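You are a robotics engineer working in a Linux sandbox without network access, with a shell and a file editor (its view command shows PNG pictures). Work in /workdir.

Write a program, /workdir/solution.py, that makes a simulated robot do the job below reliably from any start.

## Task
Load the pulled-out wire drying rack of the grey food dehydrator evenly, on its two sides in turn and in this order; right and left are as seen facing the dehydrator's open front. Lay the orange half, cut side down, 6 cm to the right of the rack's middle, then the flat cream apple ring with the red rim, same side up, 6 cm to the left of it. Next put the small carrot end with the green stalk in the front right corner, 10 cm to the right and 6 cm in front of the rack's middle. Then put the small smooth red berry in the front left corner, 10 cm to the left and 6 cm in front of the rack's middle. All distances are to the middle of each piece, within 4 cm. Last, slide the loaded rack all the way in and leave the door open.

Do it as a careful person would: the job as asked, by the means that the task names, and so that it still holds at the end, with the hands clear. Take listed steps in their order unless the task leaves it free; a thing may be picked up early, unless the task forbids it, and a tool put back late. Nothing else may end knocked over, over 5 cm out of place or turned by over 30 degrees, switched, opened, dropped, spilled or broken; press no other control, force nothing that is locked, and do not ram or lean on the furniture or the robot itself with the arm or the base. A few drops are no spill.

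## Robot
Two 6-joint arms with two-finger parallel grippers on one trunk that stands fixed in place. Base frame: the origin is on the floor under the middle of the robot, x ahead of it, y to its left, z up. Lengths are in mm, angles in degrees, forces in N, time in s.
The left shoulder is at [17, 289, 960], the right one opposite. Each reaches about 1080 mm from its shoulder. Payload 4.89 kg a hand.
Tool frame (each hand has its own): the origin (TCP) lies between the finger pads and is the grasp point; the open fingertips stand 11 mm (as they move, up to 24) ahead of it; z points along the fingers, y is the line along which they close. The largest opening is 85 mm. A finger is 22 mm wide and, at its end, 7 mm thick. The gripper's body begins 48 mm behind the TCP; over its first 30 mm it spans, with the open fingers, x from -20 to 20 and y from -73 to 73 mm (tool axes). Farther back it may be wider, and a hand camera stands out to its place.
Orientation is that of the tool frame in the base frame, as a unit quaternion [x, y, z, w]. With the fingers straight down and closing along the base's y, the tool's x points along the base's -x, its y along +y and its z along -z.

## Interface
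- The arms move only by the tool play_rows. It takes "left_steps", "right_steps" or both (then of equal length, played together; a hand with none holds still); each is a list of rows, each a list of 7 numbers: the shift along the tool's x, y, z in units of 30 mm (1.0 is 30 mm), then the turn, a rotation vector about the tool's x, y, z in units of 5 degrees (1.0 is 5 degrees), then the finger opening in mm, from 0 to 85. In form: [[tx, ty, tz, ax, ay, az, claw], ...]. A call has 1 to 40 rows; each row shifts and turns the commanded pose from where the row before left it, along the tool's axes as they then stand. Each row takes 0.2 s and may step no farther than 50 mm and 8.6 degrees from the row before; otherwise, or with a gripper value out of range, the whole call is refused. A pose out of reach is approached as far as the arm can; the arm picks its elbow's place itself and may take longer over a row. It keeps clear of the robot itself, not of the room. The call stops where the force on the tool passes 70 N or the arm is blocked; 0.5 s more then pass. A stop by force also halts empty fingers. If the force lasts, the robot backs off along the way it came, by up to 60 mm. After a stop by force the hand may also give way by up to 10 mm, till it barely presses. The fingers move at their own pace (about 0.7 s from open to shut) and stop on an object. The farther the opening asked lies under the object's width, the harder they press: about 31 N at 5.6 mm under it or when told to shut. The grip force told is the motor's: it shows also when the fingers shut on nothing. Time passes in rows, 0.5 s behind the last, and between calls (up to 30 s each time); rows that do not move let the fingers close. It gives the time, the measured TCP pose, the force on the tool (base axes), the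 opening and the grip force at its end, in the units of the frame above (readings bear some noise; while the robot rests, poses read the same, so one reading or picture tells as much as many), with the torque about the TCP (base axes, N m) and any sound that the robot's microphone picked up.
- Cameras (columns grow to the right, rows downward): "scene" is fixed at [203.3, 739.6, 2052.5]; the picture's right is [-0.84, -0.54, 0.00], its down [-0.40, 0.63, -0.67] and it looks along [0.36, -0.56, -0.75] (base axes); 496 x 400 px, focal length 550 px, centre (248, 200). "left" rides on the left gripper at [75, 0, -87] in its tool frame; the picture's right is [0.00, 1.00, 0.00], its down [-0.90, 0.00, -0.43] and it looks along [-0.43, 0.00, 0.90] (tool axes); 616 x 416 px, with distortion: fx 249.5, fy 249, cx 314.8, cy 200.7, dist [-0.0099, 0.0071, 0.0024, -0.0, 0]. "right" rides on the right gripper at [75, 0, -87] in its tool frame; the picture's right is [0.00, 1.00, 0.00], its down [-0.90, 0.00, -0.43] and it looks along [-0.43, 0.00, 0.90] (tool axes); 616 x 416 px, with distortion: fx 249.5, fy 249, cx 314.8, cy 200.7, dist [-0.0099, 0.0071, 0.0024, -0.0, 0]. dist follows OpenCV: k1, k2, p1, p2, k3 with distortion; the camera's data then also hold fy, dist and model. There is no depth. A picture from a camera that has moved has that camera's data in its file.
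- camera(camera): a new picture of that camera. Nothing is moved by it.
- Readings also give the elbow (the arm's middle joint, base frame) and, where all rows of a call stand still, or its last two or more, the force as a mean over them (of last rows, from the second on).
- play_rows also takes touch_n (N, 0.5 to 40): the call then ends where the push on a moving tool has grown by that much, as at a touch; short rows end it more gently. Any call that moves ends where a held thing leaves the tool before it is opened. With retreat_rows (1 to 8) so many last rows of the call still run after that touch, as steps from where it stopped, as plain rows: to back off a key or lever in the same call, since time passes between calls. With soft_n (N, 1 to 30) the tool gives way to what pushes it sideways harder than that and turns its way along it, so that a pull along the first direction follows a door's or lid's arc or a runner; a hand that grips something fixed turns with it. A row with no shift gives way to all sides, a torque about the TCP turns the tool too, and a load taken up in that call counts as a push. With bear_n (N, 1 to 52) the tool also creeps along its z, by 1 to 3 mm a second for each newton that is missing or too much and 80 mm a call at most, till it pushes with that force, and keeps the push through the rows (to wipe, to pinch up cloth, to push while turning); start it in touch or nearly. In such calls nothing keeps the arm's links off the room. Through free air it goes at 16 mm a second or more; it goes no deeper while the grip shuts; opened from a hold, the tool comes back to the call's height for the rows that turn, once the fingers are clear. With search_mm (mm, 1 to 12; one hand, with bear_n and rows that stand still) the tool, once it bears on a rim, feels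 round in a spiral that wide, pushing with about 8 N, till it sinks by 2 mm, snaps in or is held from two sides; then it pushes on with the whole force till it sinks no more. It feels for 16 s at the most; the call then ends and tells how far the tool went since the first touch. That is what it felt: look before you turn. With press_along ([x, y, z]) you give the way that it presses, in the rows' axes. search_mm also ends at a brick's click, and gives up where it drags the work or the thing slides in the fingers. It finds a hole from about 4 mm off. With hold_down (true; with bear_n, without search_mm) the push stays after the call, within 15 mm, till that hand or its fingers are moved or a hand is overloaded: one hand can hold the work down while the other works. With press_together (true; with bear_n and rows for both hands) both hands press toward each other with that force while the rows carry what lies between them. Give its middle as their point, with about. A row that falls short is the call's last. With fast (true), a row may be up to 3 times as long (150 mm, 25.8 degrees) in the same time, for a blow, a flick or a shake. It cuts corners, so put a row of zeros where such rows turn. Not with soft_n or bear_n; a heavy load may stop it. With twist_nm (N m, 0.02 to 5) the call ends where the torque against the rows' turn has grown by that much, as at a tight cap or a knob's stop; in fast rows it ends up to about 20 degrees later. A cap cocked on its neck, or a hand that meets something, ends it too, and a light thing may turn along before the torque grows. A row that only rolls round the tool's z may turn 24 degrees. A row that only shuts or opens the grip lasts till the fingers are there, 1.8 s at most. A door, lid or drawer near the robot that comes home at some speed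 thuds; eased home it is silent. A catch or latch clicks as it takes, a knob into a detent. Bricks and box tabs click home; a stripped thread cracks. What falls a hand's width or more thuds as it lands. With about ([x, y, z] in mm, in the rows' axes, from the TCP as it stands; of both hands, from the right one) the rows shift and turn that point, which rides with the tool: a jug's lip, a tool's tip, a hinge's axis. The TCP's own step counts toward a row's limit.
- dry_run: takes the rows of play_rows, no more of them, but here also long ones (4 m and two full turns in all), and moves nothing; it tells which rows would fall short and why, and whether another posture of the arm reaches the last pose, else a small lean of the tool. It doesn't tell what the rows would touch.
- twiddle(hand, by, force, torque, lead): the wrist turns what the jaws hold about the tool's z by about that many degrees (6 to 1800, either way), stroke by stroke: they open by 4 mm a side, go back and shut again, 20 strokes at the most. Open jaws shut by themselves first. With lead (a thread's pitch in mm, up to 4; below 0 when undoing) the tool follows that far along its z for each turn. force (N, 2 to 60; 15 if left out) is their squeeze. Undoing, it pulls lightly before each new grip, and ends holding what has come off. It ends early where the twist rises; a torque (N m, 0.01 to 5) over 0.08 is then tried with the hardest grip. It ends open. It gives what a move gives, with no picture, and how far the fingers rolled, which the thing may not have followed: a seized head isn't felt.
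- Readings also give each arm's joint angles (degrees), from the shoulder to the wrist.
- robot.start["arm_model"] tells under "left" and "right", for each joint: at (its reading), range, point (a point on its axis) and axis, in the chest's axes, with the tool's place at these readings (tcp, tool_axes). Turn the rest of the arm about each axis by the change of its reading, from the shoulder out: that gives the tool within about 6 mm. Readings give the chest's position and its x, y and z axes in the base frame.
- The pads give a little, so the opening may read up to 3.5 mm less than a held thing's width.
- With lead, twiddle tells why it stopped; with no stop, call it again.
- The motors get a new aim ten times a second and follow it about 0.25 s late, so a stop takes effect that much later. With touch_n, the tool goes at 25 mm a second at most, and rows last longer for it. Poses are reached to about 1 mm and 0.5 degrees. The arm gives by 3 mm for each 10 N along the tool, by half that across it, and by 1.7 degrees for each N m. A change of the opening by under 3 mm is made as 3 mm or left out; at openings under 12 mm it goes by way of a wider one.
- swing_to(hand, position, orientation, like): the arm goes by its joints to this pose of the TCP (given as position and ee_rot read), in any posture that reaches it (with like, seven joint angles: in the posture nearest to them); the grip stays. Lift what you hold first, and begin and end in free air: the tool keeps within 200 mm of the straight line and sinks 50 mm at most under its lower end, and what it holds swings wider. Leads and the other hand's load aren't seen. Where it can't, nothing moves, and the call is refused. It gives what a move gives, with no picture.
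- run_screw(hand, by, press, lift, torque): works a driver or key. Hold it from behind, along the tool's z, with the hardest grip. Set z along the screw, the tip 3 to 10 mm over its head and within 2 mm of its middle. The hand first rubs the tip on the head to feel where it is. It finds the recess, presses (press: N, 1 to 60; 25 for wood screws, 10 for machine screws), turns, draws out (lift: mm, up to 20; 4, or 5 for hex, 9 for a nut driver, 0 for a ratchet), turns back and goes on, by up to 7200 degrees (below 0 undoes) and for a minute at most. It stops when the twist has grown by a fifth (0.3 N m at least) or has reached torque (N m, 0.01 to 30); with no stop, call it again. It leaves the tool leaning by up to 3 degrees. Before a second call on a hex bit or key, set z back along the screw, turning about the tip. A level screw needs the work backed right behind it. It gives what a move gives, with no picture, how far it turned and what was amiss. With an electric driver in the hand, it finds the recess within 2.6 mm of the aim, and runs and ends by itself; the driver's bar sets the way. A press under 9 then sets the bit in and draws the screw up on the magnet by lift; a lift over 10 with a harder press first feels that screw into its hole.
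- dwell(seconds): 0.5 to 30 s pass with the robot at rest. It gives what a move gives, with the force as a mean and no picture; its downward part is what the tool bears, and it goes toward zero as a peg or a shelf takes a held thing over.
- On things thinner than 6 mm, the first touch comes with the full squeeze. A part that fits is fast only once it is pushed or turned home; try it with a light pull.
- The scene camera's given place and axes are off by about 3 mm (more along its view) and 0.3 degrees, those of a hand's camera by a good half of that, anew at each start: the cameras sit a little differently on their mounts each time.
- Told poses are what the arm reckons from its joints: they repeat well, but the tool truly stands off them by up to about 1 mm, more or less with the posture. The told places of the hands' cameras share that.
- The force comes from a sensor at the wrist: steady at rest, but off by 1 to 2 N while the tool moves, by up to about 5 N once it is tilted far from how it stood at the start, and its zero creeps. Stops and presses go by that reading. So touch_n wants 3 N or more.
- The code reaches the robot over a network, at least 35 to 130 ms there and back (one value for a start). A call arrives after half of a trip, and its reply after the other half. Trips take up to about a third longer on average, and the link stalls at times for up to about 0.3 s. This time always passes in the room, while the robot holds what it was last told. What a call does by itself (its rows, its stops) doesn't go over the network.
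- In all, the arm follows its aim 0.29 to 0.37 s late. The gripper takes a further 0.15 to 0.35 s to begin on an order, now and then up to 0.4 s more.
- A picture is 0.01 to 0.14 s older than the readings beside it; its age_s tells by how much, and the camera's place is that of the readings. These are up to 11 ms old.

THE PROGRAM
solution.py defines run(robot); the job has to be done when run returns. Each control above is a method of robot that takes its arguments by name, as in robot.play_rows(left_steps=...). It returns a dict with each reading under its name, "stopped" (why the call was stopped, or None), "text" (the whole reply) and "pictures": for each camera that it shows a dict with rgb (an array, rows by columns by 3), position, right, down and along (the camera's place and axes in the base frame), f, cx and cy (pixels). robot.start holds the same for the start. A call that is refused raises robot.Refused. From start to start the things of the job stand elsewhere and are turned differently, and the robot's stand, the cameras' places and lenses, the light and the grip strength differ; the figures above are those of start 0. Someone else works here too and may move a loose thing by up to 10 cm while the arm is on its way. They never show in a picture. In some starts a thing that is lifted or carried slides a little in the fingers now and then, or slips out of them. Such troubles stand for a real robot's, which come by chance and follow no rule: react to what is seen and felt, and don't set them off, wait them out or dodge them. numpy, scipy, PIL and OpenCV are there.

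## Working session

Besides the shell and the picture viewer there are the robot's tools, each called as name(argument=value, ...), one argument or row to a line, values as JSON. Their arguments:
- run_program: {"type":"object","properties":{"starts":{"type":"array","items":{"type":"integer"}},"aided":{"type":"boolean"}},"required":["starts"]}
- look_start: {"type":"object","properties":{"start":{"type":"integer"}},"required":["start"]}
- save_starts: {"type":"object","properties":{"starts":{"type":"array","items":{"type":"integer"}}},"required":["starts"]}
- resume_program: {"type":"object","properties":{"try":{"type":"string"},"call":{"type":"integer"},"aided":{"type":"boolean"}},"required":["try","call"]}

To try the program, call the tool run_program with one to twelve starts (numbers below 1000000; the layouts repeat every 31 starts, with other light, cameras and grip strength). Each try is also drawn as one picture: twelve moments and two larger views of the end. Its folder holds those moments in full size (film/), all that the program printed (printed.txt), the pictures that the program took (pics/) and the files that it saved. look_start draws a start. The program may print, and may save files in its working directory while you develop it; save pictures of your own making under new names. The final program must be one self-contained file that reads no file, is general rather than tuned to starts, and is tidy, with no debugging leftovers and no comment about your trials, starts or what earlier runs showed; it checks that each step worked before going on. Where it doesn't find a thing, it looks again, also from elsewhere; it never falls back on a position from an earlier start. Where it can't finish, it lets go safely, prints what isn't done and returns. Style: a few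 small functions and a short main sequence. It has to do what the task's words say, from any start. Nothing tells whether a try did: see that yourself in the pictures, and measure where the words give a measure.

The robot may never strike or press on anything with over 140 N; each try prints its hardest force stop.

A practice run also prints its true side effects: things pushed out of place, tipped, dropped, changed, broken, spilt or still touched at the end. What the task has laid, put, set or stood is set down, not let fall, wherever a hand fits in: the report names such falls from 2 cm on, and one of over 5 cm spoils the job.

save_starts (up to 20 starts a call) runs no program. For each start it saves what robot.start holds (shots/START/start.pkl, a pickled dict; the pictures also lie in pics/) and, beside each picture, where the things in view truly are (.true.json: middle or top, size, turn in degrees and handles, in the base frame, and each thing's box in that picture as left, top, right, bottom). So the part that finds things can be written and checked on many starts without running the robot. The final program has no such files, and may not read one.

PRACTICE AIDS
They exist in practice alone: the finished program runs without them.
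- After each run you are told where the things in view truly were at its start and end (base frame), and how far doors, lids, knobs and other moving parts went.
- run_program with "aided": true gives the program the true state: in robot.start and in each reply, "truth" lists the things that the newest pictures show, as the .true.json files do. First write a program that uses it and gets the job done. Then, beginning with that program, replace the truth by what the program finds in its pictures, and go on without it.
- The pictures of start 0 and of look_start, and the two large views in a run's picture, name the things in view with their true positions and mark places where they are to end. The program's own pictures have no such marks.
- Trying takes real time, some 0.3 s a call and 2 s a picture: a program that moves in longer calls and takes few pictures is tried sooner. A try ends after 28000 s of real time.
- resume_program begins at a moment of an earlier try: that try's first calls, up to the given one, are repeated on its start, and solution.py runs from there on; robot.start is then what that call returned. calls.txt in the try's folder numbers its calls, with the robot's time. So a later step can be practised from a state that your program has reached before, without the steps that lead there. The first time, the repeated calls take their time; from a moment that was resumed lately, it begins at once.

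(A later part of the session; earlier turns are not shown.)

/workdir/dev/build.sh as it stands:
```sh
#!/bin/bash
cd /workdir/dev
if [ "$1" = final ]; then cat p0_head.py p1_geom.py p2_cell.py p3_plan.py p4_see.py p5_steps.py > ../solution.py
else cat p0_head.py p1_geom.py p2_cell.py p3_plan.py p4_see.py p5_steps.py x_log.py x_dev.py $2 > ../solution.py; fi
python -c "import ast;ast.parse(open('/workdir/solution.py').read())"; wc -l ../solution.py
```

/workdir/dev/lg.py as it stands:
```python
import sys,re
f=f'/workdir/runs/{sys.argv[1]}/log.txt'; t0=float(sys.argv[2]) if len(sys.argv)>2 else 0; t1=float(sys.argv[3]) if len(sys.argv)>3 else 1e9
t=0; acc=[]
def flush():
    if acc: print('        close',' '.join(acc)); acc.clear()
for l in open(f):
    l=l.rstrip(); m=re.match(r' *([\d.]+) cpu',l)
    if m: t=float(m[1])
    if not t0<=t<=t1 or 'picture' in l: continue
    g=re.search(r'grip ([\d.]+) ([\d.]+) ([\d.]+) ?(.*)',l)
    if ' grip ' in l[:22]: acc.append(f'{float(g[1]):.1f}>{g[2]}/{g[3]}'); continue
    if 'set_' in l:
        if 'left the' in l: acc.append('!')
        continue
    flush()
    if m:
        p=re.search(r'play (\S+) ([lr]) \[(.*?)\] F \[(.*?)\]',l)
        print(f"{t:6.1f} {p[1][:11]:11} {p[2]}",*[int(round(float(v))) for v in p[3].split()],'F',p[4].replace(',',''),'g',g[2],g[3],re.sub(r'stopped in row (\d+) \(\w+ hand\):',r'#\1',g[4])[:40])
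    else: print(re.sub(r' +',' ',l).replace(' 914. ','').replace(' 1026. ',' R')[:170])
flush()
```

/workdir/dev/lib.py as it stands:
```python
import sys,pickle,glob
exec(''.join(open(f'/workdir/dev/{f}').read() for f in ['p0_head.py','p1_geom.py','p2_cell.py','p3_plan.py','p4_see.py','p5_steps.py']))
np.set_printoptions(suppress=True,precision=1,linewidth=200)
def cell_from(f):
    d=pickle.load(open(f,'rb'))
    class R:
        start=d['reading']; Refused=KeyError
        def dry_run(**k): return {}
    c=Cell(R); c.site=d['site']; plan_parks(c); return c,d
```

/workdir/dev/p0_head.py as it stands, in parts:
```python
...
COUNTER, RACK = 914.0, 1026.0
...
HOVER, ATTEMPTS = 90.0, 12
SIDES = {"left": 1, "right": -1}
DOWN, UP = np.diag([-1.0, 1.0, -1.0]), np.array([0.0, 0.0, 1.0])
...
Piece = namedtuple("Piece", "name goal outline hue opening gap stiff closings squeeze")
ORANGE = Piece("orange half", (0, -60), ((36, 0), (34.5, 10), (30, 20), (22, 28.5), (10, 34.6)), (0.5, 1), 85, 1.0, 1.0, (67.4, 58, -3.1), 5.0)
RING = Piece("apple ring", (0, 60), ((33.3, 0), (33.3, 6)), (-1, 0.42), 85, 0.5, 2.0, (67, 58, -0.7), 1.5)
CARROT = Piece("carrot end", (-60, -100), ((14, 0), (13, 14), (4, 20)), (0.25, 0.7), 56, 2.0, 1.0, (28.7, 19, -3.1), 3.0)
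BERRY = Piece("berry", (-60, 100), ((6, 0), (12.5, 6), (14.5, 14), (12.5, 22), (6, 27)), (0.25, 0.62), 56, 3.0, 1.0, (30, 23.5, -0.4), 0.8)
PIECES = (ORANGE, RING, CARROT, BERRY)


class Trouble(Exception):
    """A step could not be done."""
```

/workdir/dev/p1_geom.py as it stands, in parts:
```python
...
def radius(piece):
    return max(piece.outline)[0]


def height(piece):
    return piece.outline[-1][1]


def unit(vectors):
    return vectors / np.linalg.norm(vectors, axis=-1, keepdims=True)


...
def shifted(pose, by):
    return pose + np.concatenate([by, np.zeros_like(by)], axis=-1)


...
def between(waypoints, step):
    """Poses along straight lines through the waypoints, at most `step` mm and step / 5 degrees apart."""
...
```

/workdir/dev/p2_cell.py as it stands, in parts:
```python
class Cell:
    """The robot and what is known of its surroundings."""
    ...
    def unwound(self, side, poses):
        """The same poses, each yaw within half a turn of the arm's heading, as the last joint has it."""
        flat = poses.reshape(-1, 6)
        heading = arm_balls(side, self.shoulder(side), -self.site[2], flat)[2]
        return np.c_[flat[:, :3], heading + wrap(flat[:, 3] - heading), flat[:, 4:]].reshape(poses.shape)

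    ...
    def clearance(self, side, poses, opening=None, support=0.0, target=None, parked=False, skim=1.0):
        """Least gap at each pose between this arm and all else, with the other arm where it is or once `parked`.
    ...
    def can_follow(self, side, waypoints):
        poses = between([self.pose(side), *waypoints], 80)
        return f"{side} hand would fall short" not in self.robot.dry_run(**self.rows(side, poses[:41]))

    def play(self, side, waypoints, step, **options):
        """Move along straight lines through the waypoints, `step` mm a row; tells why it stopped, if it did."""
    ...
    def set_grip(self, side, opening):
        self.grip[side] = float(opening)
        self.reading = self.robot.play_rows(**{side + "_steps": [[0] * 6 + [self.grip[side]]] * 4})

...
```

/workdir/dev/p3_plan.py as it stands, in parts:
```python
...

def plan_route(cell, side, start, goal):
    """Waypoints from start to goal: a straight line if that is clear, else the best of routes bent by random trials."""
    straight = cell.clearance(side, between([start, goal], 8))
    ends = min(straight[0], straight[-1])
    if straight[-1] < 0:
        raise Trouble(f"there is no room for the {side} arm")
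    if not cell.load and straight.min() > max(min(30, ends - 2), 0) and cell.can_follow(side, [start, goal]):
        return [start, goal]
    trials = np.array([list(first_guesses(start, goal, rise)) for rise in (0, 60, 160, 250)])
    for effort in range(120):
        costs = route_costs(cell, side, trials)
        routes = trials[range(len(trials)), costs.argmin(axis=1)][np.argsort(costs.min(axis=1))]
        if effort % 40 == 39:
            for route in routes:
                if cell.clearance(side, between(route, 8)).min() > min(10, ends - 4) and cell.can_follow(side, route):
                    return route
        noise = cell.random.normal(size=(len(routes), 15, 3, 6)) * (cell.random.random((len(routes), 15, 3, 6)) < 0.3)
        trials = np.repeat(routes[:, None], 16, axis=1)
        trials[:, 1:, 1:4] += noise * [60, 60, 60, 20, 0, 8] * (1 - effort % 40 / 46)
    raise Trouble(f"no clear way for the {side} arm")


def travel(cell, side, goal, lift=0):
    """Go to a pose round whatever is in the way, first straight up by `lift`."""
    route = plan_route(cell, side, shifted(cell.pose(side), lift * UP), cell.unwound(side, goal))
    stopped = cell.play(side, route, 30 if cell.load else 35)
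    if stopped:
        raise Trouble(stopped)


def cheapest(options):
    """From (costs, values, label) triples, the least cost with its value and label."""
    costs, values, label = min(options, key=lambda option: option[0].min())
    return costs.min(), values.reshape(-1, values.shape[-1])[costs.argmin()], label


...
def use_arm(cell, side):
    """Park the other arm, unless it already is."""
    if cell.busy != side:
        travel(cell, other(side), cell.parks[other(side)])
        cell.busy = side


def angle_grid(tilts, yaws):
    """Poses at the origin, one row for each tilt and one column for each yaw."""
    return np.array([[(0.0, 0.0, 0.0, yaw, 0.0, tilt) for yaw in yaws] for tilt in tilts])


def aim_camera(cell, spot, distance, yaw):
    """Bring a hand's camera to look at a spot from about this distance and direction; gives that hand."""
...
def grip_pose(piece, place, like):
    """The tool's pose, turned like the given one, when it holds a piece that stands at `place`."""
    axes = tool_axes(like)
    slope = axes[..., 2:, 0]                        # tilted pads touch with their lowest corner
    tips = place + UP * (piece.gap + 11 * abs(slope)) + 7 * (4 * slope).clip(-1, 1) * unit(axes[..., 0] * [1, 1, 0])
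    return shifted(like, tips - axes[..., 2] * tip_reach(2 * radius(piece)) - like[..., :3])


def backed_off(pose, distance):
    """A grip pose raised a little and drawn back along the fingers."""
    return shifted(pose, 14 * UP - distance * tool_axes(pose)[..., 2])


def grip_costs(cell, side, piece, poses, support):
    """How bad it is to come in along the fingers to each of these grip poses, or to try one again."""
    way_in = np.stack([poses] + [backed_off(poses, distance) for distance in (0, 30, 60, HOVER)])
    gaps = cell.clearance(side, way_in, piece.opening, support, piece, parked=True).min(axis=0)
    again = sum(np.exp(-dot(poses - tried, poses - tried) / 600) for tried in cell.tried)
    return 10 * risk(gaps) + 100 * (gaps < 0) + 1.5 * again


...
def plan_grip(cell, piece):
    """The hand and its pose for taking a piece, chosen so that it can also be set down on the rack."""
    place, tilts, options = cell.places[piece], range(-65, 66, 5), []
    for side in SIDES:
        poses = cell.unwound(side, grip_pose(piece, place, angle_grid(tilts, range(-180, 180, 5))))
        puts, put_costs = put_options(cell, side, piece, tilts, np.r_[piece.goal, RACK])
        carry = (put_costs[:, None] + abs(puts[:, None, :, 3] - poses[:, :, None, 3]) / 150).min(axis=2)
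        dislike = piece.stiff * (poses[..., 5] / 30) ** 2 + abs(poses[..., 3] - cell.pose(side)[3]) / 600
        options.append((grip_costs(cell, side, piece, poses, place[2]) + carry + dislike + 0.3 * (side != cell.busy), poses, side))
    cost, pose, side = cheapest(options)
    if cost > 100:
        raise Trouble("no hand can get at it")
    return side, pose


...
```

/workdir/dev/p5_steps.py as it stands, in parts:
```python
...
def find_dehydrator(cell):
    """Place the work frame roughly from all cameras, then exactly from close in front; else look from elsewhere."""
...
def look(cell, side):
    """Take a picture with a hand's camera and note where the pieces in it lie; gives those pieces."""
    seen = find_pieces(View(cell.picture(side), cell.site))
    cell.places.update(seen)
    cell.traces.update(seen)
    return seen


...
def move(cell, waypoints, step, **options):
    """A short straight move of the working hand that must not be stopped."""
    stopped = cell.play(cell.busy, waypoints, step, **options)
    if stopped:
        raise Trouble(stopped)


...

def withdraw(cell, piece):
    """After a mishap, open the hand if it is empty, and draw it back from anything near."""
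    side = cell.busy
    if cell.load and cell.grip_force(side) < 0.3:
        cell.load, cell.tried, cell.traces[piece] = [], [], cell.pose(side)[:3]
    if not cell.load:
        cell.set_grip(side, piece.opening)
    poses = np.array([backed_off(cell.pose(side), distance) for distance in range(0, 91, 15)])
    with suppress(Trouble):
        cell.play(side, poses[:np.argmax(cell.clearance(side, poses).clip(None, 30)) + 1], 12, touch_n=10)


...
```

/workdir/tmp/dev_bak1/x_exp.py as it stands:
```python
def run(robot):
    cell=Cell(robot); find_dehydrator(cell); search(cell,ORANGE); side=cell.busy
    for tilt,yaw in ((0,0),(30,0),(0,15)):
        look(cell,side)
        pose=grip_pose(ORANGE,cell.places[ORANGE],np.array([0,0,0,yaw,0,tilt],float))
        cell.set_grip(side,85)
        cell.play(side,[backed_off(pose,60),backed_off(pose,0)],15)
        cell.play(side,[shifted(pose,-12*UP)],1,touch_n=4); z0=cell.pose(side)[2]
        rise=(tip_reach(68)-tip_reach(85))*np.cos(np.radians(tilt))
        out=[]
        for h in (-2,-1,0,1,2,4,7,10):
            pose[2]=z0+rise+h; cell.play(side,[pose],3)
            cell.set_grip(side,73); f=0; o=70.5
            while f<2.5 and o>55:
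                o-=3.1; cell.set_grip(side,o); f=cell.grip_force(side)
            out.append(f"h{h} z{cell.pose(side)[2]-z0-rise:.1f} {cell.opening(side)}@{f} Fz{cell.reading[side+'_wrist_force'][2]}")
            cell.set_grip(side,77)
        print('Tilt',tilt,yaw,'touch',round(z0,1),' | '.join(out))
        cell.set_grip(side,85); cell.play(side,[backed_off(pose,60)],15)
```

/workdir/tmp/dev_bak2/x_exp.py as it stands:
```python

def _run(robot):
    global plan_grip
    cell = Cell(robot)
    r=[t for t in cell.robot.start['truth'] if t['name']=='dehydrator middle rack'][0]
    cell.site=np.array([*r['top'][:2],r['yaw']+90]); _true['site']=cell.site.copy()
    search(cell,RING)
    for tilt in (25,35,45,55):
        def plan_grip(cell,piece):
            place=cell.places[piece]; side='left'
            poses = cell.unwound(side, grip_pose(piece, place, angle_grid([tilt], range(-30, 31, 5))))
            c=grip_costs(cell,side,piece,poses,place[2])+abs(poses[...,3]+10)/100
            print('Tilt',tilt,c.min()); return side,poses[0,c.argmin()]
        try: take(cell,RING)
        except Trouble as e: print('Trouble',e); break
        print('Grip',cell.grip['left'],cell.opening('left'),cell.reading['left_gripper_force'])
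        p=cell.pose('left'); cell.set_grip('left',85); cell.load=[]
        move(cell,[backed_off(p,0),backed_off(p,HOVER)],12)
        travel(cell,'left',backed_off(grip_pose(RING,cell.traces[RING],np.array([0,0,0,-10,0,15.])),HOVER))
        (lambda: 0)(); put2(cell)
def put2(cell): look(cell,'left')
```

```bash
cd /workdir/dev; python lg.py 043_start21 0 400 | head -120; cat x_exp.py; grep -n "" ../runs/043_start0/calls.txt | awk 'NR<3'; 
```

```text
Site 0.46 [ 496.1 -564.6 -44.6]
   8.3 use_arm/tra l -688 644 1280 38 0 0 F -0.5 -0.7 0.2 g 85.1 0.0 
  11.9 aim_came/tr r -150 -1 1371 0 0 10 F 0.8 -1.0 -0.1 g 85.1 0.0 
Site 0.65 [ 500.5 -558. -44.8]
  14.8 aim_came/tr r -191 191 1257 0 0 10 F 1.1 -2.3 0.7 g 85.1 0.1 
 seen berry[ -6.6 463.6] orange half[ -98.2 -324.9]
  20.0 use_arm/tra r -123 -480 1279 -44 0 0 F 0.9 0.0 -1.2 g 85.1 0.0 
  24.2 aim_came/tr l -178 429 1227 0 0 20 F -0.4 0.1 0.2 g 85.1 0.0 
 seen apple ring[-77.7 380.7] berry[ -6.6 465.2]
  28.5 use_arm/tra l -689 644 1278 38 0 0 F 0.0 -0.1 0.0 g 85.1 0.0 
  31.1 aim_came/tr r -99 -270 1257 0 0 10 F 0.4 -0.1 0.1 g 85.1 0.0 
 seen orange half[ -99. -329.3] carrot end[ -16.9 -296.]
  36.6 reach_fo/tr r -142 -348 1027 25 0 30 F 1.0 -0.1 0.7 g 85.1 0.1 
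 seen orange half[-100.7 -328.8] carrot end[ -19.7 -295.]
  40.0 reach_fo/mo r -118 -336 978 25 0 30 F 1.7 -0.7 0.8 g 85.1 0.0 
 seen orange half[-100.3 -327.8]
  42.4 reach_fo/mo r -101 -329 948 25 0 30 F -0.1 -0.7 1.2 g 85.1 0.1 
  44.2 reach_fo/mo r -101 -328 934 25 0 30 F 0.9 -0.7 0.1 g 85.1 0.0 
  46.5 take/reach_ r -102 -329 929 25 0 30 F 1.5 -0.4 2.0 g 85.1 0.2 #9 TOUCH
  47.6 reach_fo/mo r -101 -328 934 25 0 30 F 1.4 -0.6 0.8 g 85.1 0.0 
        close 67.4>68.0/2.8 64.3>66.1/8.8
  65.8 put/travel  r 0 -59 1073 -10 0 30 F 1.3 -0.4 -0.3 g 66.1 8.2 
  67.4 load/put    r -2 -60 1056 -10 0 30 F 1.4 -0.1 -0.1 g 66.1 9.2 
  69.8 load/put    r -1 -60 1047 -10 0 30 F 1.1 -1.5 1.7 g 66.1 9.2 #9 TOUCH
  74.5 put/move    r -45 -52 1138 -10 0 30 F 1.5 -2.1 -0.1 g 85.1 0.0 
 seen carrot end[ -15.6 -295.3] orange half[ -0.7 -60.6 R]
  79.8 use_arm/tra r -121 -481 1279 -43 0 0 F 1.1 0.5 -0.8 g 85.1 0.1 
  86.2 reach_fo/tr l -158 410 992 -20 0 60 F 0.2 0.4 0.2 g 85.1 0.1 
 seen apple ring[-73.9 379.9]
  89.6 reach_fo/mo l -110 393 964 -20 0 60 F 0.3 -0.1 -0.1 g 85.1 0.1 
 seen
Trying the apple ring again: it is not where it was
  95.5 load/withdr l -170 416 1016 -20 0 60 F 0.8 0.0 -0.7 g 85.1 0.1 
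  98.4 aim_came/tr l -178 431 1225 0 0 20 F -0.6 0.2 -0.6 g 85.1 0.2 
 seen apple ring[-77.9 381.] berry[ -6.6 465.8]
 104.6 reach_fo/tr l -152 424 992 -30 0 60 F 0.9 0.2 0.4 g 85.1 0.0 
 seen apple ring[-76.6 381.2] berry[ -6.8 466.5]
 108.0 reach_fo/mo l -110 400 964 -30 0 60 F 0.9 0.3 -0.2 g 85.1 0.0 
 seen
Trying the apple ring again: it is not where it was
 110.9 load/withdr l -110 401 978 -30 0 60 F 1.1 0.0 -0.2 g 85.1 0.1 
 113.9 aim_came/tr l -178 430 1226 0 0 20 F -0.3 0.0 0.0 g 85.1 0.0 
 seen berry[ -6.7 465.2] apple ring[-77.8 380.4]
 119.8 reach_fo/tr l -160 410 991 -20 0 60 F 0.4 -0.3 -0.1 g 85.1 0.0 
 seen apple ring[-74.2 380.]
 123.3 reach_fo/mo l -109 394 964 -20 0 60 F 0.5 0.1 0.4 g 85.1 0.0 
 seen
Trying the apple ring again: it is not where it was
 126.2 load/withdr l -109 394 978 -20 0 60 F 0.5 0.2 -0.2 g 85.1 0.1 
 132.8 aim_came/tr l -176 430 1227 0 0 20 F 0.0 -0.3 -0.4 g 85.1 0.0 
 seen apple ring[-78.1 380.8] berry[ -6.7 465.2]
 139.0 reach_fo/tr l -152 424 991 -30 0 60 F 0.9 0.0 0.4 g 85.1 0.1 
 seen apple ring[-74. 379.9] berry[ -9.6 465.9]
 142.5 reach_fo/mo l -108 398 964 -30 0 60 F 0.4 0.0 0.0 g 85.1 0.0 
 seen
Trying the apple ring again: it is not where it was
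 145.4 load/withdr l -108 398 978 -30 0 60 F 0.6 0.2 -0.7 g 85.1 0.0 
 148.6 aim_came/tr l -177 431 1225 0 0 20 F 0.8 -0.1 0.1 g 85.1 0.2 
 seen apple ring[-77.6 380.9] berry[ -6.5 465.5]
 162.4 reach_fo/tr l -148 422 1000 150 0 -55 F 0.9 0.2 0.3 g 85.1 0.0 
 seen apple ring[-74.6 376.4] berry[ -2.1 461.8]
 165.9 reach_fo/mo l -105 394 968 150 0 -55 F 0.7 0.4 -0.4 g 85.1 0.0 
 seen apple ring[-75.1 377.2] berry[ -2. 462.4]
 168.4 reach_fo/mo l -81 381 947 150 0 -55 F 0.2 0.1 0.5 g 85.1 0.0 
 170.2 reach_fo/mo l -81 381 934 150 0 -55 F 0.2 0.2 0.2 g 85.1 0.0 
 172.5 take/reach_ l -81 381 929 150 0 -55 F 1.1 -0.1 1.0 g 85.1 0.3 #9 TOUCH
 173.5 reach_fo/mo l -81 381 933 150 0 -55 F 0.6 0.6 -0.4 g 85.1 0.0 
        close 67.0>67.1/0.1 66.3>66.4/0.0 65.6>66.4/0.1 64.9>65.2/0.1 64.2>64.4/0.8 63.5>64.1/1.5 62.8>63.5/2.2
 234.1 put/travel  l -38 72 1064 -176 0 -56 F 0.3 0.7 -0.3 g 62.8 0.1 #26 the held thing left the tool; the co
Trying the apple ring again: stopped in row 26 (left hand): the held thing left the tool; the commanded pose is now the measured one
        close 62.8>62.8/0.0
 241.7 load/withdr l -63 70 1094 -176 0 -57 F 0.5 -0.1 -0.4 g 85.1 0.1 
 256.9 use_arm/tra l -688 644 1282 39 0 0 F -0.5 0.2 -0.1 g 85.1 0.1 
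 260.9 aim_came/tr r -180 0 1369 0 0 10 F 0.2 -0.7 0.5 g 85.1 0.0 
 seen carrot end[ -16.1 -295.7] apple ring[-108.8 83.] orange half[ 16.8 -60.7 R]
 267.2 reach_fo/tr r -169 94 1018 -10 0 40 F 1.3 -0.7 0.7 g 85.1 0.0 
 seen apple ring[-108.2 84.7] carrot end[ -15.8 -293.2]
 270.5 reach_fo/mo r -134 90 976 -10 0 40 F 1.3 -0.8 1.2 g 85.1 0.1 
 seen apple ring[-107.7 84.7]
 273.0 reach_fo/mo r -112 85 948 -10 0 40 F 0.9 -0.5 1.6 g 85.1 0.0 
 274.7 reach_fo/mo r -112 85 935 -10 0 40 F 1.3 -1.5 1.6 g 85.1 0.0 
 277.3 take/reach_ r -112 85 930 -10 0 40 F 2.6 -0.5 2.2 g 85.1 0.2 #10 TOUCH
 278.5 reach_fo/mo r -112 86 935 -10 0 40 F 1.7 -1.0 0.3 g 85.1 0.2 
        close 67.0>67.7/0.3 66.3>67.1/1.2 65.6>66.8/1.8
 302.1 put/travel  r -99 82 1072 -6 0 52 F 1.3 -1.1 0.8 g 66.1 0.0 #10 the held thing left the tool; the co
Trying the apple ring again: stopped in row 10 (right hand): the held thing left the tool; the commanded pose is now the measured one
        close 65.6>66.1/0.1
 308.6 load/withdr r -99 82 1086 -6 0 52 F 2.0 -1.4 -0.1 g 85.1 0.0 
 311.4 aim_came/tr r -182 0 1370 0 0 10 F 1.6 -0.8 0.0 g 85.1 0.0 
 seen carrot end[ -16.6 -295.9] orange half[ 16.5 -60.9 R]
 314.0 aim_came/tr r -190 189 1257 0 0 10 F 0.9 -0.2 -0.5 g 85.1 0.0 
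 seen orange half[ 17.2 -59.1 R] berry[ -7. 463.6] carrot end[ -17.9 -291.7]
 319.2 use_arm/tra r -123 -479 1280 -43 0 0 F 0.3 0.6 -0.2 g 85.1 0.0 
 323.5 aim_came/tr l -178 430 1227 0 0 20 F 0.0 0.0 0.0 g 85.1 0.2 
 seen berry[ -6.7 465.4]
 327.9 use_arm/tra l -687 646 1278 38 0 0 F -0.2 0.1 -0.5 g 85.1 0.0 
 330.7 aim_came/tr r -99 -270 1257 0 0 10 F 0.7 -0.5 0.6 g 85.1 0.0 
 seen orange half[ 15.6 -63.5 R] carrot end[ -17.1 -296.3]
 332.7 aim_came/tr r -8 -269 1185 0 0 30 F 1.1 -0.1 1.4 g 85.1 0.1 
 seen orange half[ 16.7 -64.3 R] carrot end[ -13.5 -296.6]
 336.1 use_arm/tra r -123 -480 1279 -44 0 0 F 1.9 0.2 0.4 g 85.1 0.0 
 340.1 aim_came/tr l -258 800 1185 0 0 30 F -0.4 0.4 -0.1 g 85.1 0.1 
 seen berry[ -4.2 467.5]
 344.0 use_arm/tra l -689 644 1280 38 0 0 F -0.5 -0.5 0.0 g 85.1 0.0 
 347.8 aim_came/tr r -143 -96 1370 40 0 10 F 0.2 -0.5 -0.1 g 85.1 0.1 
 seen carrot end[ -15.4 -296.1] orange half[ 17.7 -61.2 R]
 350.4 aim_came/tr r -155 94 1258 40 0 10 F 0.8 -0.5 1.3 g 85.1 0.0 
 seen orange half[ 18.2 -59.6 R]
 353.2 aim_came/tr r -85 334 1258 40 0 10 F 1.0 0.5 0.9 g 85.1 0.1 
 seen berry[ -4.4 464.5]
 359.3 aim_came/tr r -86 -334 1255 25 0 10 F 1.4 -0.3 0.2 g 85.1 0.1 
 seen carrot end[ -16.7 -296.1]
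 362.9 aim_came/tr r -47 -323 1136 10 0 40 F 1.4 -1.7 1.4 g 85.1 0.1 
 seen orange half[ 14.6 -66.7 R] carrot end[ -15.9 -296.2]
 366.9 use_arm/tra r -124 -479 1281 -44 0 0 F 0.3 0.6 -0.1 g 85.1 0.1 
 370.9 aim_came/tr l -198 634 1186 40 0 30 F -0.9 0.4 -0.7 g 85.1 0.1 
 seen berry[ -5.3 466.]
 375.1 use_arm/tra l -688 642 1279 39 0 0 F -0.4 -0.3 -0.2 g 85.1 0.1 
 379.6 aim_came/tr r -144 96 1370 -40 0 10 F 1.1 -0.3 0.2 g 85.1 0.0 
 seen orange half[ 17. -61. 1026.]

def run(robot):
    import io,contextlib,json
    cell=Cell(robot); out=[]
    with contextlib.redirect_stdout(io.StringIO()):
        find_dehydrator(cell); search(cell,BERRY); search(cell,RING)
    rng=np.random.default_rng(int(abs(robot.start['left_position'][0])*10))
    for piece,w in ((BERRY,30.0),(RING,68.0)):
        with contextlib.redirect_stdout(io.StringIO()):
            for k in range(3):
                try: search(cell,piece); pose=reach_for(cell,piece); break
                except Trouble: withdraw(cell,piece)
        side=cell.busy
        def go(o,n=4):
            r=robot.play_rows(**{side+'_steps':[[0]*6+[o]]*n}); return r[side+'_opening'],r[side+'_gripper_force'],bool(r['stopped'])
        def settle():
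            r=robot.dwell(seconds=0.5); return r[side+'_opening'],r[side+'_gripper_force']
        def probe(w):
            while w>10:
                go(w+3.5); a=go(w); b=settle()
                if min(a[1],b[1])>0.35: return b[0]
                w-=0.5
        w=w0=probe(w)
        for k in range(36):
            u=float(rng.choice([0.5,1.0,1.6,2.5])); stroke=float(rng.choice([u+2.5,u+8]))
            go(w-u+max(stroke,3.3)); a=go(w-u); b=settle()
            ev=a[2] or b[1]<0.3 or b[0]<w-u*0.6-0.5
            out.append(dict(piece=piece.name,k=k,w=w,u=u,stroke=stroke,a=a,b=b,ev=ev,tilt=pose[5]))
            if ev:
                out[-1]['more']=[settle() for _ in range(2)]
                w=probe(b[0]+0.5 if b[0]<w else w)
                if w is None or w<0.72*w0: break
        cell.grip[side]=piece.opening; cell.reading=robot.play_rows(**{side+'_steps':[[0]*6+[piece.opening]]*4})
        with contextlib.redirect_stdout(io.StringIO()): move(cell,[backed_off(pose,0),backed_off(pose,HOVER)],12)
    json.dump(out,open('cycles.json','w'))
1:1 0.1 s camera
2:2 0.3 s camera
```

```bash
cd /workdir/dev; python lg.py 043_start0 270 345; python lg.py 043_start1 280 330; cat deep.py
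```

```text
        close 28.4>28.3/0.0 28.0>28.3/0.1 27.6>28.0/0.9
 298.2 put/travel  l -61 101 1083 -50 0 -15 F -0.3 1.0 1.4 g 28.0 0.5 
 300.0 load/put    l -61 100 1065 -50 0 -15 F -0.1 1.2 0.9 g 28.0 0.7 
 302.9 load/put    l -61 100 1053 -50 0 -15 F -0.1 1.0 0.6 g 28.0 0.7 #11 TOUCH
 307.7 put/move    l -45 83 1155 -50 0 -15 F -0.3 1.3 0.7 g 56.8 0.1 
 seen berry[ -57.8 98.4 R] apple ring[ 70.7 21.8 R]
 311.4 aim_came/tr l -104 0 1240 0 0 10 F 0.1 0.7 -0.5 g 56.8 0.0 
 seen carrot end[ -61.7 -100. R] orange half[ -15. -58.8 R] berry[ -60. 97.1 R] apple ring[ 68.7 21.8 R]
 317.9 use_arm/tra l -339 608 1281 29 0 0 F 0.0 0.6 0.3 g 56.8 0.0 
 326.0 reach_fo/tr r -5 5 1124 15 0 45 F 1.0 -1.5 0.0 g 84.8 0.1 
 seen berry[ -56.9 97.5 R] apple ring[ 73.9 22.8 R] orange half[ -11. -58.3 R]
 329.7 reach_fo/mo r 34 15 1085 15 0 45 F -0.5 -0.7 0.5 g 84.8 0.1 
 seen apple ring[ 74.1 22.6 R]
 332.7 reach_fo/mo r 57 21 1060 16 0 45 F -0.1 -0.8 0.6 g 84.8 0.0 
 334.5 reach_fo/mo r 57 21 1047 15 0 46 F 0.6 -0.7 0.3 g 84.8 0.1 
 337.1 take/reach_ r 57 21 1041 15 0 45 F 0.2 0.0 1.4 g 85.1 0.1 #10 TOUCH
 338.1 reach_fo/mo r 57 22 1046 15 0 45 F 0.2 -0.1 -0.8 g 84.8 0.0 
        close 67.0>66.9/0.0
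 280.3 put/travel  l -60 99 1083 -10 0 20 F -0.2 0.4 0.9 g 27.3 0.9 
 281.8 load/put    l -60 100 1066 -10 0 20 F 0.1 1.0 0.9 g 27.3 0.8 
 284.5 load/put    l -61 101 1053 -10 0 20 F -0.3 0.6 2.0 g 27.3 1.3 #11 TOUCH
 289.3 put/move    l -91 105 1153 -10 0 20 F 0.1 0.1 0.7 g 56.1 0.0 
 seen berry[ -61.2 98.4 R] orange half[ 2.7 -65.1 R] carrot end[ -60.2 -105.5 R] apple ring[ 72.5 38.6 R]
 298.1 use_arm/tra l -318 649 1282 25 0 0 F 0.4 0.5 0.2 g 56.1 0.1 
 302.8 aim_came/tr r -106 1 1240 0 0 10 F 0.3 -0.7 -0.3 g 56.1 0.0 
 seen berry[ -61.5 102.8 R] carrot end[ -60.8 -99.7 R] orange half[ 1.2 -58.6 R] apple ring[ 71.4 44.7 R]
 308.7 reach_fo/tr r -6 51 1125 -5 0 45 F 2.0 -1.0 -2.3 g 85.3 0.0 
 seen orange half[ -0.4 -58.4 R] apple ring[ 70.1 45.3 R]
 312.2 reach_fo/mo r 32 49 1085 -5 0 45 F 1.2 -0.2 -2.3 g 85.3 0.0 
 seen apple ring[ 69.4 45.5 R]
 315.0 reach_fo/mo r 57 45 1061 -5 0 45 F 1.0 -0.7 -2.1 g 85.3 0.0 
 316.6 reach_fo/mo r 57 46 1047 -5 0 45 F 1.4 -0.7 -2.2 g 85.3 0.1 
 319.1 take/reach_ r 57 46 1042 -5 0 45 F 1.6 -0.3 -1.1 g 85.3 0.5 #9 TOUCH
 319.9 reach_fo/mo r 57 46 1046 -5 0 45 F 1.7 -1.0 -2.6 g 85.3 0.0 
        close 67.0>67.2/0.1
import numpy as np,sys
np.set_printoptions(suppress=True,precision=0,linewidth=200)
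exec(''.join(open(f'/workdir/dev/{n}.py').read() for n in ['p0_head','p1_geom','p2_cell','p3_plan']))
from common import load as ld
for i in map(int,sys.argv[1:]):
    d,T=ld(i)
    class R: start=d
    c=Cell(R); r=T['dehydrator middle rack']; c.site=np.array([*r['top'][:2],r['yaw']+90])
    for p,pl in [(RING,(50,40)),(RING,(65,80)),(RING,(75,27)),(RING,(88,60)),(RING,(30,100)),(RING,(-50,10)),(ORANGE,(60,-30)),(ORANGE,(75,-90)),(ORANGE,(88,-60)),(CARROT,(35,-120)),(BERRY,(35,120)),(BERRY,(-50,10))]:
        c.places={q:np.r_[q.goal,RACK]-[11*(q in(RING,ORANGE)),0,0] for q in PIECES}; c.places[p]=np.r_[pl,RACK]
        try:
            side,pose=plan_grip(c,p); way=np.stack([pose]+[backed_off(pose,d) for d in (0,30,60,90)])
            print(i,p.name,pl,side,pose,c.clearance(side,way,p.opening,RACK,p,alone=True))
        except Trouble as e: print(i,pl,e)
```

```bash
cd /workdir/dev; cat > t_deep.py <<'E'
exec(open('/workdir/dev/lib.py').read())
import glob
c,d=cell_from(sorted(glob.glob('/workdir/runs/043_start9/p0*.pkl'))[-1])
c.busy='right'
TIPS=Piece("tips",None,((0.5,0),),None,1,0.0,1,None,None)
def best(piece,model,spot,support,tilts):
    out=[]
    for side in SIDES:
        poses=c.unwound(side,grip_pose(model,spot,angle_grid(tilts,range(-180,180,5))))
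        way=np.stack([poses]+[backed_off(poses,x) for x in (0,30,60,90)])
        g=c.clearance(side,way,model.opening,support,piece,parked=True).min(axis=0)
        i=np.unravel_index(g.argmax(),g.shape); out.append(f'{side[0]} {g.max():5.1f} yaw {poses[i][3]:4.0f} t {poses[i][5]:3.0f}')
    return ' | '.join(out)
for piece,ys in ((RING,(25,60,90)),(ORANGE,(-25,-60,-90))):
  for y in ys:
    for x in (40,55,70,85,100):
        c.places={q:np.r_[q.goal,RACK] for q in PIECES}; place=np.r_[x,y,RACK]; c.places[piece]=place
        off=-22 if piece is RING else -2
        print(piece.name[:5],x,y,'grip',best(piece,piece,place,RACK,range(-75,56,5)),'  drag',best(piece,TIPS,place+[off,0,height(piece)],RACK+height(piece),range(-75,66,5)))
E
python t_deep.py; grep -n " 3[01][0-9]\.[0-9] s" ../runs/043_start0/calls.txt | head -30;  grep -n " 30[0-9]\.[0-9] s" ../runs/043_start1/calls.txt | head
```

```text
apple 40 25 grip l   3.2 yaw   25 t  35 | r   3.2 yaw   25 t  35   drag l  19.2 yaw   10 t  30 | r  29.3 yaw  -20 t  35
apple 55 25 grip l   1.4 yaw   20 t  40 | r   1.4 yaw   20 t  40   drag l  18.5 yaw   10 t  35 | r  25.1 yaw  165 t -50
apple 70 25 grip l   1.2 yaw   10 t  45 | r   1.2 yaw   10 t  45   drag l  17.7 yaw   15 t  40 | r  23.2 yaw  170 t -55
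apple 85 25 grip l  -4.4 yaw    5 t  50 | r  -4.0 yaw  -10 t  50   drag l  15.1 yaw -175 t -60 | r  17.5 yaw  175 t -60
apple 100 25 grip l -13.7 yaw -180 t -65 | r -15.1 yaw    0 t  50   drag l   7.1 yaw -175 t -65 | r   6.1 yaw  180 t -60
apple 40 60 grip l  10.6 yaw   25 t  40 | r  13.9 yaw   -0 t  40   drag l  32.6 yaw   30 t  35 | r  34.4 yaw   -5 t  35
apple 55 60 grip l   8.4 yaw -160 t -55 | r   8.2 yaw  185 t -55   drag l  24.9 yaw -160 t -50 | r  24.9 yaw    0 t  40
apple 70 60 grip l   6.4 yaw -165 t -60 | r   7.9 yaw  185 t -60   drag l  22.7 yaw -165 t -55 | r  19.1 yaw   -0 t  40
apple 85 60 grip l  -4.1 yaw -170 t -65 | r  -4.0 yaw    0 t  50   drag l  17.5 yaw -165 t -60 | r  12.6 yaw  185 t -60
apple 100 60 grip l -14.6 yaw -175 t -70 | r -15.1 yaw   -0 t  50   drag l   8.3 yaw -170 t -65 | r   6.1 yaw  180 t -60
apple 40 90 grip l  13.1 yaw -155 t -55 | r  10.6 yaw   25 t  40   drag l  27.0 yaw   40 t  35 | r  28.5 yaw    5 t  35
apple 55 90 grip l   7.3 yaw -155 t -60 | r   2.4 yaw   20 t  45   drag l  26.0 yaw -145 t -55 | r  25.7 yaw -135 t -55
apple 70 90 grip l  -1.9 yaw -155 t -65 | r  -4.8 yaw  195 t -55   drag l  19.9 yaw -155 t -55 | r  17.7 yaw   15 t  40
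apple 85 90 grip l  -6.7 yaw -165 t -65 | r  -8.3 yaw  190 t -60   drag l  15.7 yaw -155 t -60 | r  12.1 yaw   15 t  45
apple 100 90 grip l -12.9 yaw -165 t -65 | r -15.8 yaw   15 t  55   drag l   5.4 yaw -160 t -65 | r   6.0 yaw   15 t  50
orang 40 -25 grip l  13.4 yaw -185 t -50 | r  17.6 yaw  155 t -55   drag l  17.2 yaw -180 t -60 | r  17.1 yaw  175 t -65
orang 55 -25 grip l  10.3 yaw -180 t -55 | r  10.3 yaw  180 t -55   drag l   3.2 yaw -180 t -70 | r   3.2 yaw  180 t -70
orang 70 -25 grip l   6.8 yaw -180 t -60 | r   6.8 yaw  180 t -60   drag l  -6.3 yaw -180 t -75 | r  -6.3 yaw  180 t -75
orang 85 -25 grip l  -4.5 yaw    0 t  50 | r  -1.4 yaw  185 t -65   drag l -11.6 yaw -180 t -70 | r -10.6 yaw -140 t -75
orang 100 -25 grip l -15.3 yaw    0 t  50 | r -10.2 yaw -155 t -70   drag l -15.8 yaw -180 t -70 | r -14.0 yaw  185 t -75
orang 40 -60 grip l  15.7 yaw -185 t -55 | r  16.8 yaw  160 t -55   drag l  21.6 yaw -165 t -60 | r  20.8 yaw   15 t  50
orang 55 -60 grip l  10.2 yaw -185 t -55 | r  10.2 yaw  175 t -55   drag l  10.0 yaw -155 t -65 | r   8.8 yaw -135 t -75
orang 70 -60 grip l   6.4 yaw -185 t -60 | r   6.8 yaw  180 t -60   drag l  -2.2 yaw -180 t -70 | r  -2.2 yaw  180 t -70
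orang 85 -60 grip l  -4.5 yaw    0 t  50 | r  -0.3 yaw  180 t -65   drag l  -8.7 yaw -180 t -70 | r  -8.3 yaw  180 t -75
orang 100 -60 grip l -15.3 yaw   -0 t  50 | r -10.2 yaw  180 t -70   drag l -15.8 yaw -180 t -70 | r -14.0 yaw  180 t -75
orang 40 -90 grip l   7.5 yaw  -25 t  40 | r   9.4 yaw  150 t -60   drag l  24.9 yaw -155 t -65 | r  25.9 yaw  165 t -65
orang 55 -90 grip l   2.6 yaw  -20 t  45 | r   4.7 yaw  155 t -60   drag l  12.3 yaw -180 t -65 | r  11.5 yaw  175 t -65
orang 70 -90 grip l  -5.2 yaw  -15 t  50 | r  -3.1 yaw  155 t -60   drag l  -2.5 yaw -180 t -65 | r  -2.4 yaw  180 t -70
orang 85 -90 grip l -10.2 yaw  -10 t  50 | r  -4.7 yaw  165 t -65   drag l  -8.7 yaw -190 t -70 | r  -8.3 yaw  180 t -75
orang 100 -90 grip l -16.2 yaw  -20 t  55 | r -11.9 yaw  170 t -70   drag l -15.8 yaw -190 t -70 | r -14.0 yaw  180 t -75
173:173 300.0 s play_rows
174:174 302.9 s play_rows
175:175 304.9 s play_rows
176:176 307.7 s play_rows
177:177 307.9 s camera
178:178 308.2 s dry_run
179:179 311.4 s play_rows
180:180 311.5 s camera
181:181 313.1 s dry_run
182:182 317.9 s play_rows
184:184 302.8 s play_rows
185:185 302.8 s camera
186:186 306.5 s play_rows
187:187 306.5 s dry_run
188:188 308.7 s play_rows
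189:189 308.8 s camera
```

```bash
cd /workdir/dev; mkdir -p ../tmp/dev_bak4; cp p*.py x_*.py ../tmp/dev_bak4/
python - <<'E'
import re
def sub(f,a,b):
    s=open(f).read(); assert s.count(a)==1,(f,a,s.count(a)); open(f,'w').write(s.replace(a,b))
sub('p0_head.py','PIECES = (ORANGE, RING, CARROT, BERRY)\n','PIECES = (ORANGE, RING, CARROT, BERRY)\nNOTHING = Piece("nothing", None, ((0.5, 0),), None, 1, 0.0, 1.0, None, None)       # what shut fingers hold\n')
sub('p3_plan.py','''    straight = cell.clearance(side, between([start, goal], 8))
    ends = min(straight[0], straight[-1])
    if straight[-1] < 0:
        raise Trouble(f"there is no room for the {side} arm")
    if not cell.load and straight.min() > max(min(30, ends - 2), 0) and cell.can_follow(side, [start, goal]):
        return [start, goal]
''','''    if cell.clearance(side, goal[None])[0] < 0:
        raise Trouble(f"there is no room for the {side} arm")
    if not cell.load and is_clear(cell, side, [start, goal], 30):
        return [start, goal]
''')
sub('p3_plan.py','''                if cell.clearance(side, between(route, 8)).min() > min(10, ends - 4) and cell.can_follow(side, route):
''','''                if is_clear(cell, side, route, 12 - effort // 40 * 2):
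''')
sub('p3_plan.py','''def plan_route(''','''def is_clear(cell, side, route, margin):
    """Whether the arm can follow a route and keeps a margin on it, or near an end nearly what it has there."""
    poses = between(route, 8)
    gaps = cell.clearance(side, poses)
    funnels = [gaps[end] - 4 + np.linalg.norm(poses[:, :3] - poses[end, :3], axis=1) / 10 for end in (0, -1)]
    return (gaps > np.minimum(*funnels).clip(None, margin)).all() and cell.can_follow(side, route)


def plan_route(''')
sub('p3_plan.py','''    stopped = cell.play(side, route, 30 if cell.load else 35)
''','''    stopped = cell.play(side, np.repeat(route, 2, axis=0), 30 if cell.load else 35)     # resting at the bends, not to cut them
''')
sub('p3_plan.py','range(-65, 66, 5), []','range(-65, 56, 5), []')
open('p3_plan.py','a').write('''def plan_drag(cell, spot, stroke):
    """The hand and its pose for touching a spot with shut fingertips and drawing them along a stroke."""
    options = []
    for side in SIDES:
        poses = cell.unwound(side, grip_pose(NOTHING, spot, angle_grid(range(-65, 56, 5), range(-180, 180, 10))))
        costs = sum(grip_costs(cell, side, NOTHING, shifted(poses, share * stroke), spot[2]) for share in (0, 0.5, 1))
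        options.append((costs + (poses[..., 5] / 45) ** 2 + abs(poses[..., 3] - cell.pose(side)[3]) / 600 + 0.3 * (side != cell.busy), poses, side))
    cost, pose, side = cheapest(options)
    if cost > 100:
        raise Trouble("no hand can get at it")
    return side, pose


''')
sub('p5_steps.py','''def withdraw(''','''def drag(cell, piece):
    """Draw a flat piece that lies too far inside the dehydrator to its place, with fingertips on its top, and look at it."""
    stroke = np.r_[piece.goal, RACK] - cell.places[piece]
    side, pose = plan_drag(cell, cell.places.pop(piece) + height(piece) * UP + 0.55 * radius(piece) * unit(stroke), stroke)
    cell.tried.append(pose)
    use_arm(cell, side)
    cell.set_grip(side, 0)
    travel(cell, side, backed_off(pose, HOVER))
    move(cell, [backed_off(pose, 0)], 10, touch_n=5)
    if cell.play(side, [shifted(pose, -8 * UP)], 1, touch_n=3):
        cell.play(side, [shifted(cell.pose(side), stroke)], 4, touch_n=8)
    move(cell, [backed_off(cell.pose(side), distance) for distance in (0, HOVER)], 12)
    cell.set_grip(side, piece.opening)
    look(cell, side)


def withdraw(''')
E
cat > x_exp.py <<'E'

def run(robot):
    import io,contextlib
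    cell=Cell(robot)
    buf=io.StringIO()
    with contextlib.redirect_stdout(buf):
        find_dehydrator(cell)
        look(cell, aim_camera(cell, np.array([-30.0, 0.0, RACK]), 330, 0))
    drag(cell,RING)
    look(cell, aim_camera(cell, np.array([-30.0, 0.0, RACK]), 330, 0))
E
./build.sh dev x_exp.py
```

```text
884 ../solution.py
```

resume_program(
  try="043_start0",
  call=180,
  aided=true,
)

```text
start 0: the program ran to its end; ended at 370 s after 25 calls; force stops 0; side effects: none; picture: runs/044_start0/film.png
truly, at the start (base frame, mm): orange half middle [886.0, -250.0, 932.0], turned -90.0 degrees; dehydrator middle rack top [750.0, 10.0, 1026.0], turned -90.0 degrees; apple ring middle [742.0, 317.0, 917.0], turned -166.0 degrees; carrot end middle [768.0, -296.0, 924.0], turned -19.0 degrees; frozen strawberry middle [658.0, 323.0, 927.0], turned 92.0 degrees; dehydrator middle tray middle [768.0, 10.0, 1024.0], slid to 170.0 (shut 0.0, open 170.0); dehydrator door middle [652.0, 233.0, 1041.0], turned to 115.0 degrees (shut 0.0, open 115.0); dehydrator dial middle [792.0, -100.0, 1196.0], turned to 0.0 degrees (shut 0.0, open 180.0)
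truly, at the end (base frame, mm): orange half middle [737.0, -49.0, 1044.0], turned -89.0 degrees; dehydrator middle rack top [750.0, 10.0, 1026.0], turned -90.0 degrees; apple ring middle [813.0, 35.0, 1029.0], turned -139.0 degrees; carrot end middle [689.0, -90.0, 1036.0], turned -20.0 degrees; frozen strawberry middle [692.0, 107.0, 1039.0], turned 33.0 degrees; dehydrator middle tray middle [768.0, 10.0, 1024.0], slid to 170.0 (shut 0.0, open 170.0); dehydrator dial middle [792.0, -100.0, 1196.0], turned to 0.0 degrees (shut 0.0, open 180.0); dehydrator door middle [652.0, 233.0, 1041.0], turned to 115.0 degrees (shut 0.0, open 115.0); dehydrator top tray middle [938.0, 10.0, 1094.0], slid to 0.0 (shut 0.0, open 170.0); food dehydrator middle [956.0, 10.0, 1071.0], turned -90.0 degrees; dehydrator bottom tray middle [938.0, 10.0, 954.0], slid to 0.0 (shut 0.0, open 170.0)
truly, parts that move: dehydrator middle tray slides from 0 (shut) to 170 (open) mm: 170 at the start, 170 to 170 on the way, 170 at the end; dehydrator door turns from 0 (shut) to 115 (open) degrees: 115 at the start, 115 to 115 on the way, 115 at the end; dehydrator dial turns from 0 (shut) to 180 (open) degrees: 0 at the start, 0 to 0 on the way, 0 at the end; egg cooker lid turns from 0 (shut) to 100 (open) degrees: -0 at the start, -0 to -0 on the way, -0 at the end; egg cooker button slides from 0 (shut) to 3 (open) mm: -0 at the start, -0 to -0 on the way, -0 at the end; dehydrator top tray slides from 0 (shut) to 170 (open) mm: 0 at the start, 0 to 0 on the way, 0 at the end; dehydrator bottom tray slides from 0 (shut) to 170 (open) mm: 0 at the start, 0 to 0 on the way, 0 at the end; pot cabinet drawer slides from 0 (shut) to 384 (open) mm: 0 at the start, 0 to 0 on the way, 0 at the end
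 343.8 cpu   6 set_ run/drag l [-105.8   -0.1 1240.1    0.     0.1   10.2] F [-0.4, 0.9, -0.4] grip 0.0 0.0 25.3 
 346.9 cpu   6 play drag/travel l [ -12.7    8.2 1141.    19.9   -0.2   39.6] F [-0.1, 0.8, -1.1] grip 0.0 0.0 24.6 
 351.3 cpu   6 play drag/move l [  43.3   27.8 1071.3   19.9   -0.    40.1] F [-0.2, 0.8, -0.9] grip 0.0 0.0 24.6 
 355.7 cpu   6 play run/drag l [  42.    27.8 1056.4   20.4    0.1   40. ] F [0.5, 0.9, 0.0] grip 0.0 0.0 21.3 stopped in row 19 (left hand): TOUCH
 360.5 cpu   6 play run/drag l [ -24.9   66.6 1056.6   20.3   -0.1   40.1] F [0.5, 1.0, -1.0] grip 0.0 0.0 24.8 
 363.3 cpu   6 play drag/move l [ -80.1   46.6 1139.4   20.4    0.    40.2] F [0.1, 0.5, -1.6] grip 0.0 0.0 24.5 
 365.7 cpu   6 set_ run/drag l [ -80.    46.5 1139.8   20.3   -0.1   40.1] F [0.3, 0.6, -1.7] grip 85.0 85.1 0.0 
       picture 6 left look/drag/run/<module>
          seen orange half[ -15.5  -60.4 1026. ] berry[ -62.5   95.  1026. ] apple ring[  61.7   24.7 1026. ]
 369.3 cpu   7 play aim_came/travel l [-105.    -0.8 1239.2   -0.1    0.1    9.8] F [-0.1, 0.8, -0.4] grip 85.0 85.1 0.0 
       picture 7 left look/run/<module>/_run_code
          seen carrot end[ -63.8 -100.7 1026. ] orange half[ -17.1  -59.2 1026. ] berry[ -62.9   96.5 1026. ] apple ring[  59.1   25.1 1026. ]
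```

```bash
cd /workdir/dev; grep -n "def drag" -A16 p5_steps.py; cat > x_exp.py <<'E'

def run(robot):
    import io,contextlib
    cell=Cell(robot)
    buf=io.StringIO()
    piece=RING
    with contextlib.redirect_stdout(buf):
        find_dehydrator(cell)
        look(cell, aim_camera(cell, np.array([-30.0, 0.0, RACK]), 330, 0))
        stroke = np.r_[piece.goal, RACK] - cell.places[piece]
        side, pose = plan_drag(cell, cell.places.pop(piece) + height(piece) * UP + 0.55 * radius(piece) * unit(stroke), stroke)
        use_arm(cell, side)
        cell.set_grip(side, 0)
        travel(cell, side, backed_off(pose, HOVER))
        move(cell, [backed_off(pose, 0)], 10, touch_n=5)
    def f():
        cell.reading=robot.dwell(seconds=0.5); print('   z %.1f'%cell.pose(side)[2],cell.reading[side+'_wrist_force'])
    print(pose); f()
    cell.play(side, [shifted(pose, -8 * UP)], 1, touch_n=3); f()
    for k in range(2):
        with contextlib.redirect_stdout(buf): cell.play(side,[shifted(cell.pose(side),-0.6*UP)],1)
        f()
    for k in range(4):
        with contextlib.redirect_stdout(buf): cell.play(side, [shifted(cell.pose(side), stroke/4)], 4)
        f()
    with contextlib.redirect_stdout(buf):
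        move(cell, [backed_off(cell.pose(side), distance) for distance in (0, HOVER)], 12)
        cell.set_grip(side, piece.opening)
    look(cell, side)
E
./build.sh dev x_exp.py
```

```text
107:def drag(cell, piece):
108-    """Draw a flat piece that lies too far inside the dehydrator to its place, with fingertips on its top, and look at it."""
109-    stroke = np.r_[piece.goal, RACK] - cell.places[piece]
110-    side, pose = plan_drag(cell, cell.places.pop(piece) + height(piece) * UP + 0.55 * radius(piece) * unit(stroke), stroke)
111-    cell.tried.append(pose)
112-    use_arm(cell, side)
113-    cell.set_grip(side, 0)
114-    travel(cell, side, backed_off(pose, HOVER))
115-    move(cell, [backed_off(pose, 0)], 10, touch_n=5)
116-    if cell.play(side, [shifted(pose, -8 * UP)], 1, touch_n=3):
117-        cell.play(side, [shifted(cell.pose(side), stroke)], 4, touch_n=8)
118-    move(cell, [backed_off(cell.pose(side), distance) for distance in (0, HOVER)], 12)
119-    cell.set_grip(side, piece.opening)
120-    look(cell, side)
121-
122-
123-def withdraw(cell, piece):
903 ../solution.py
```

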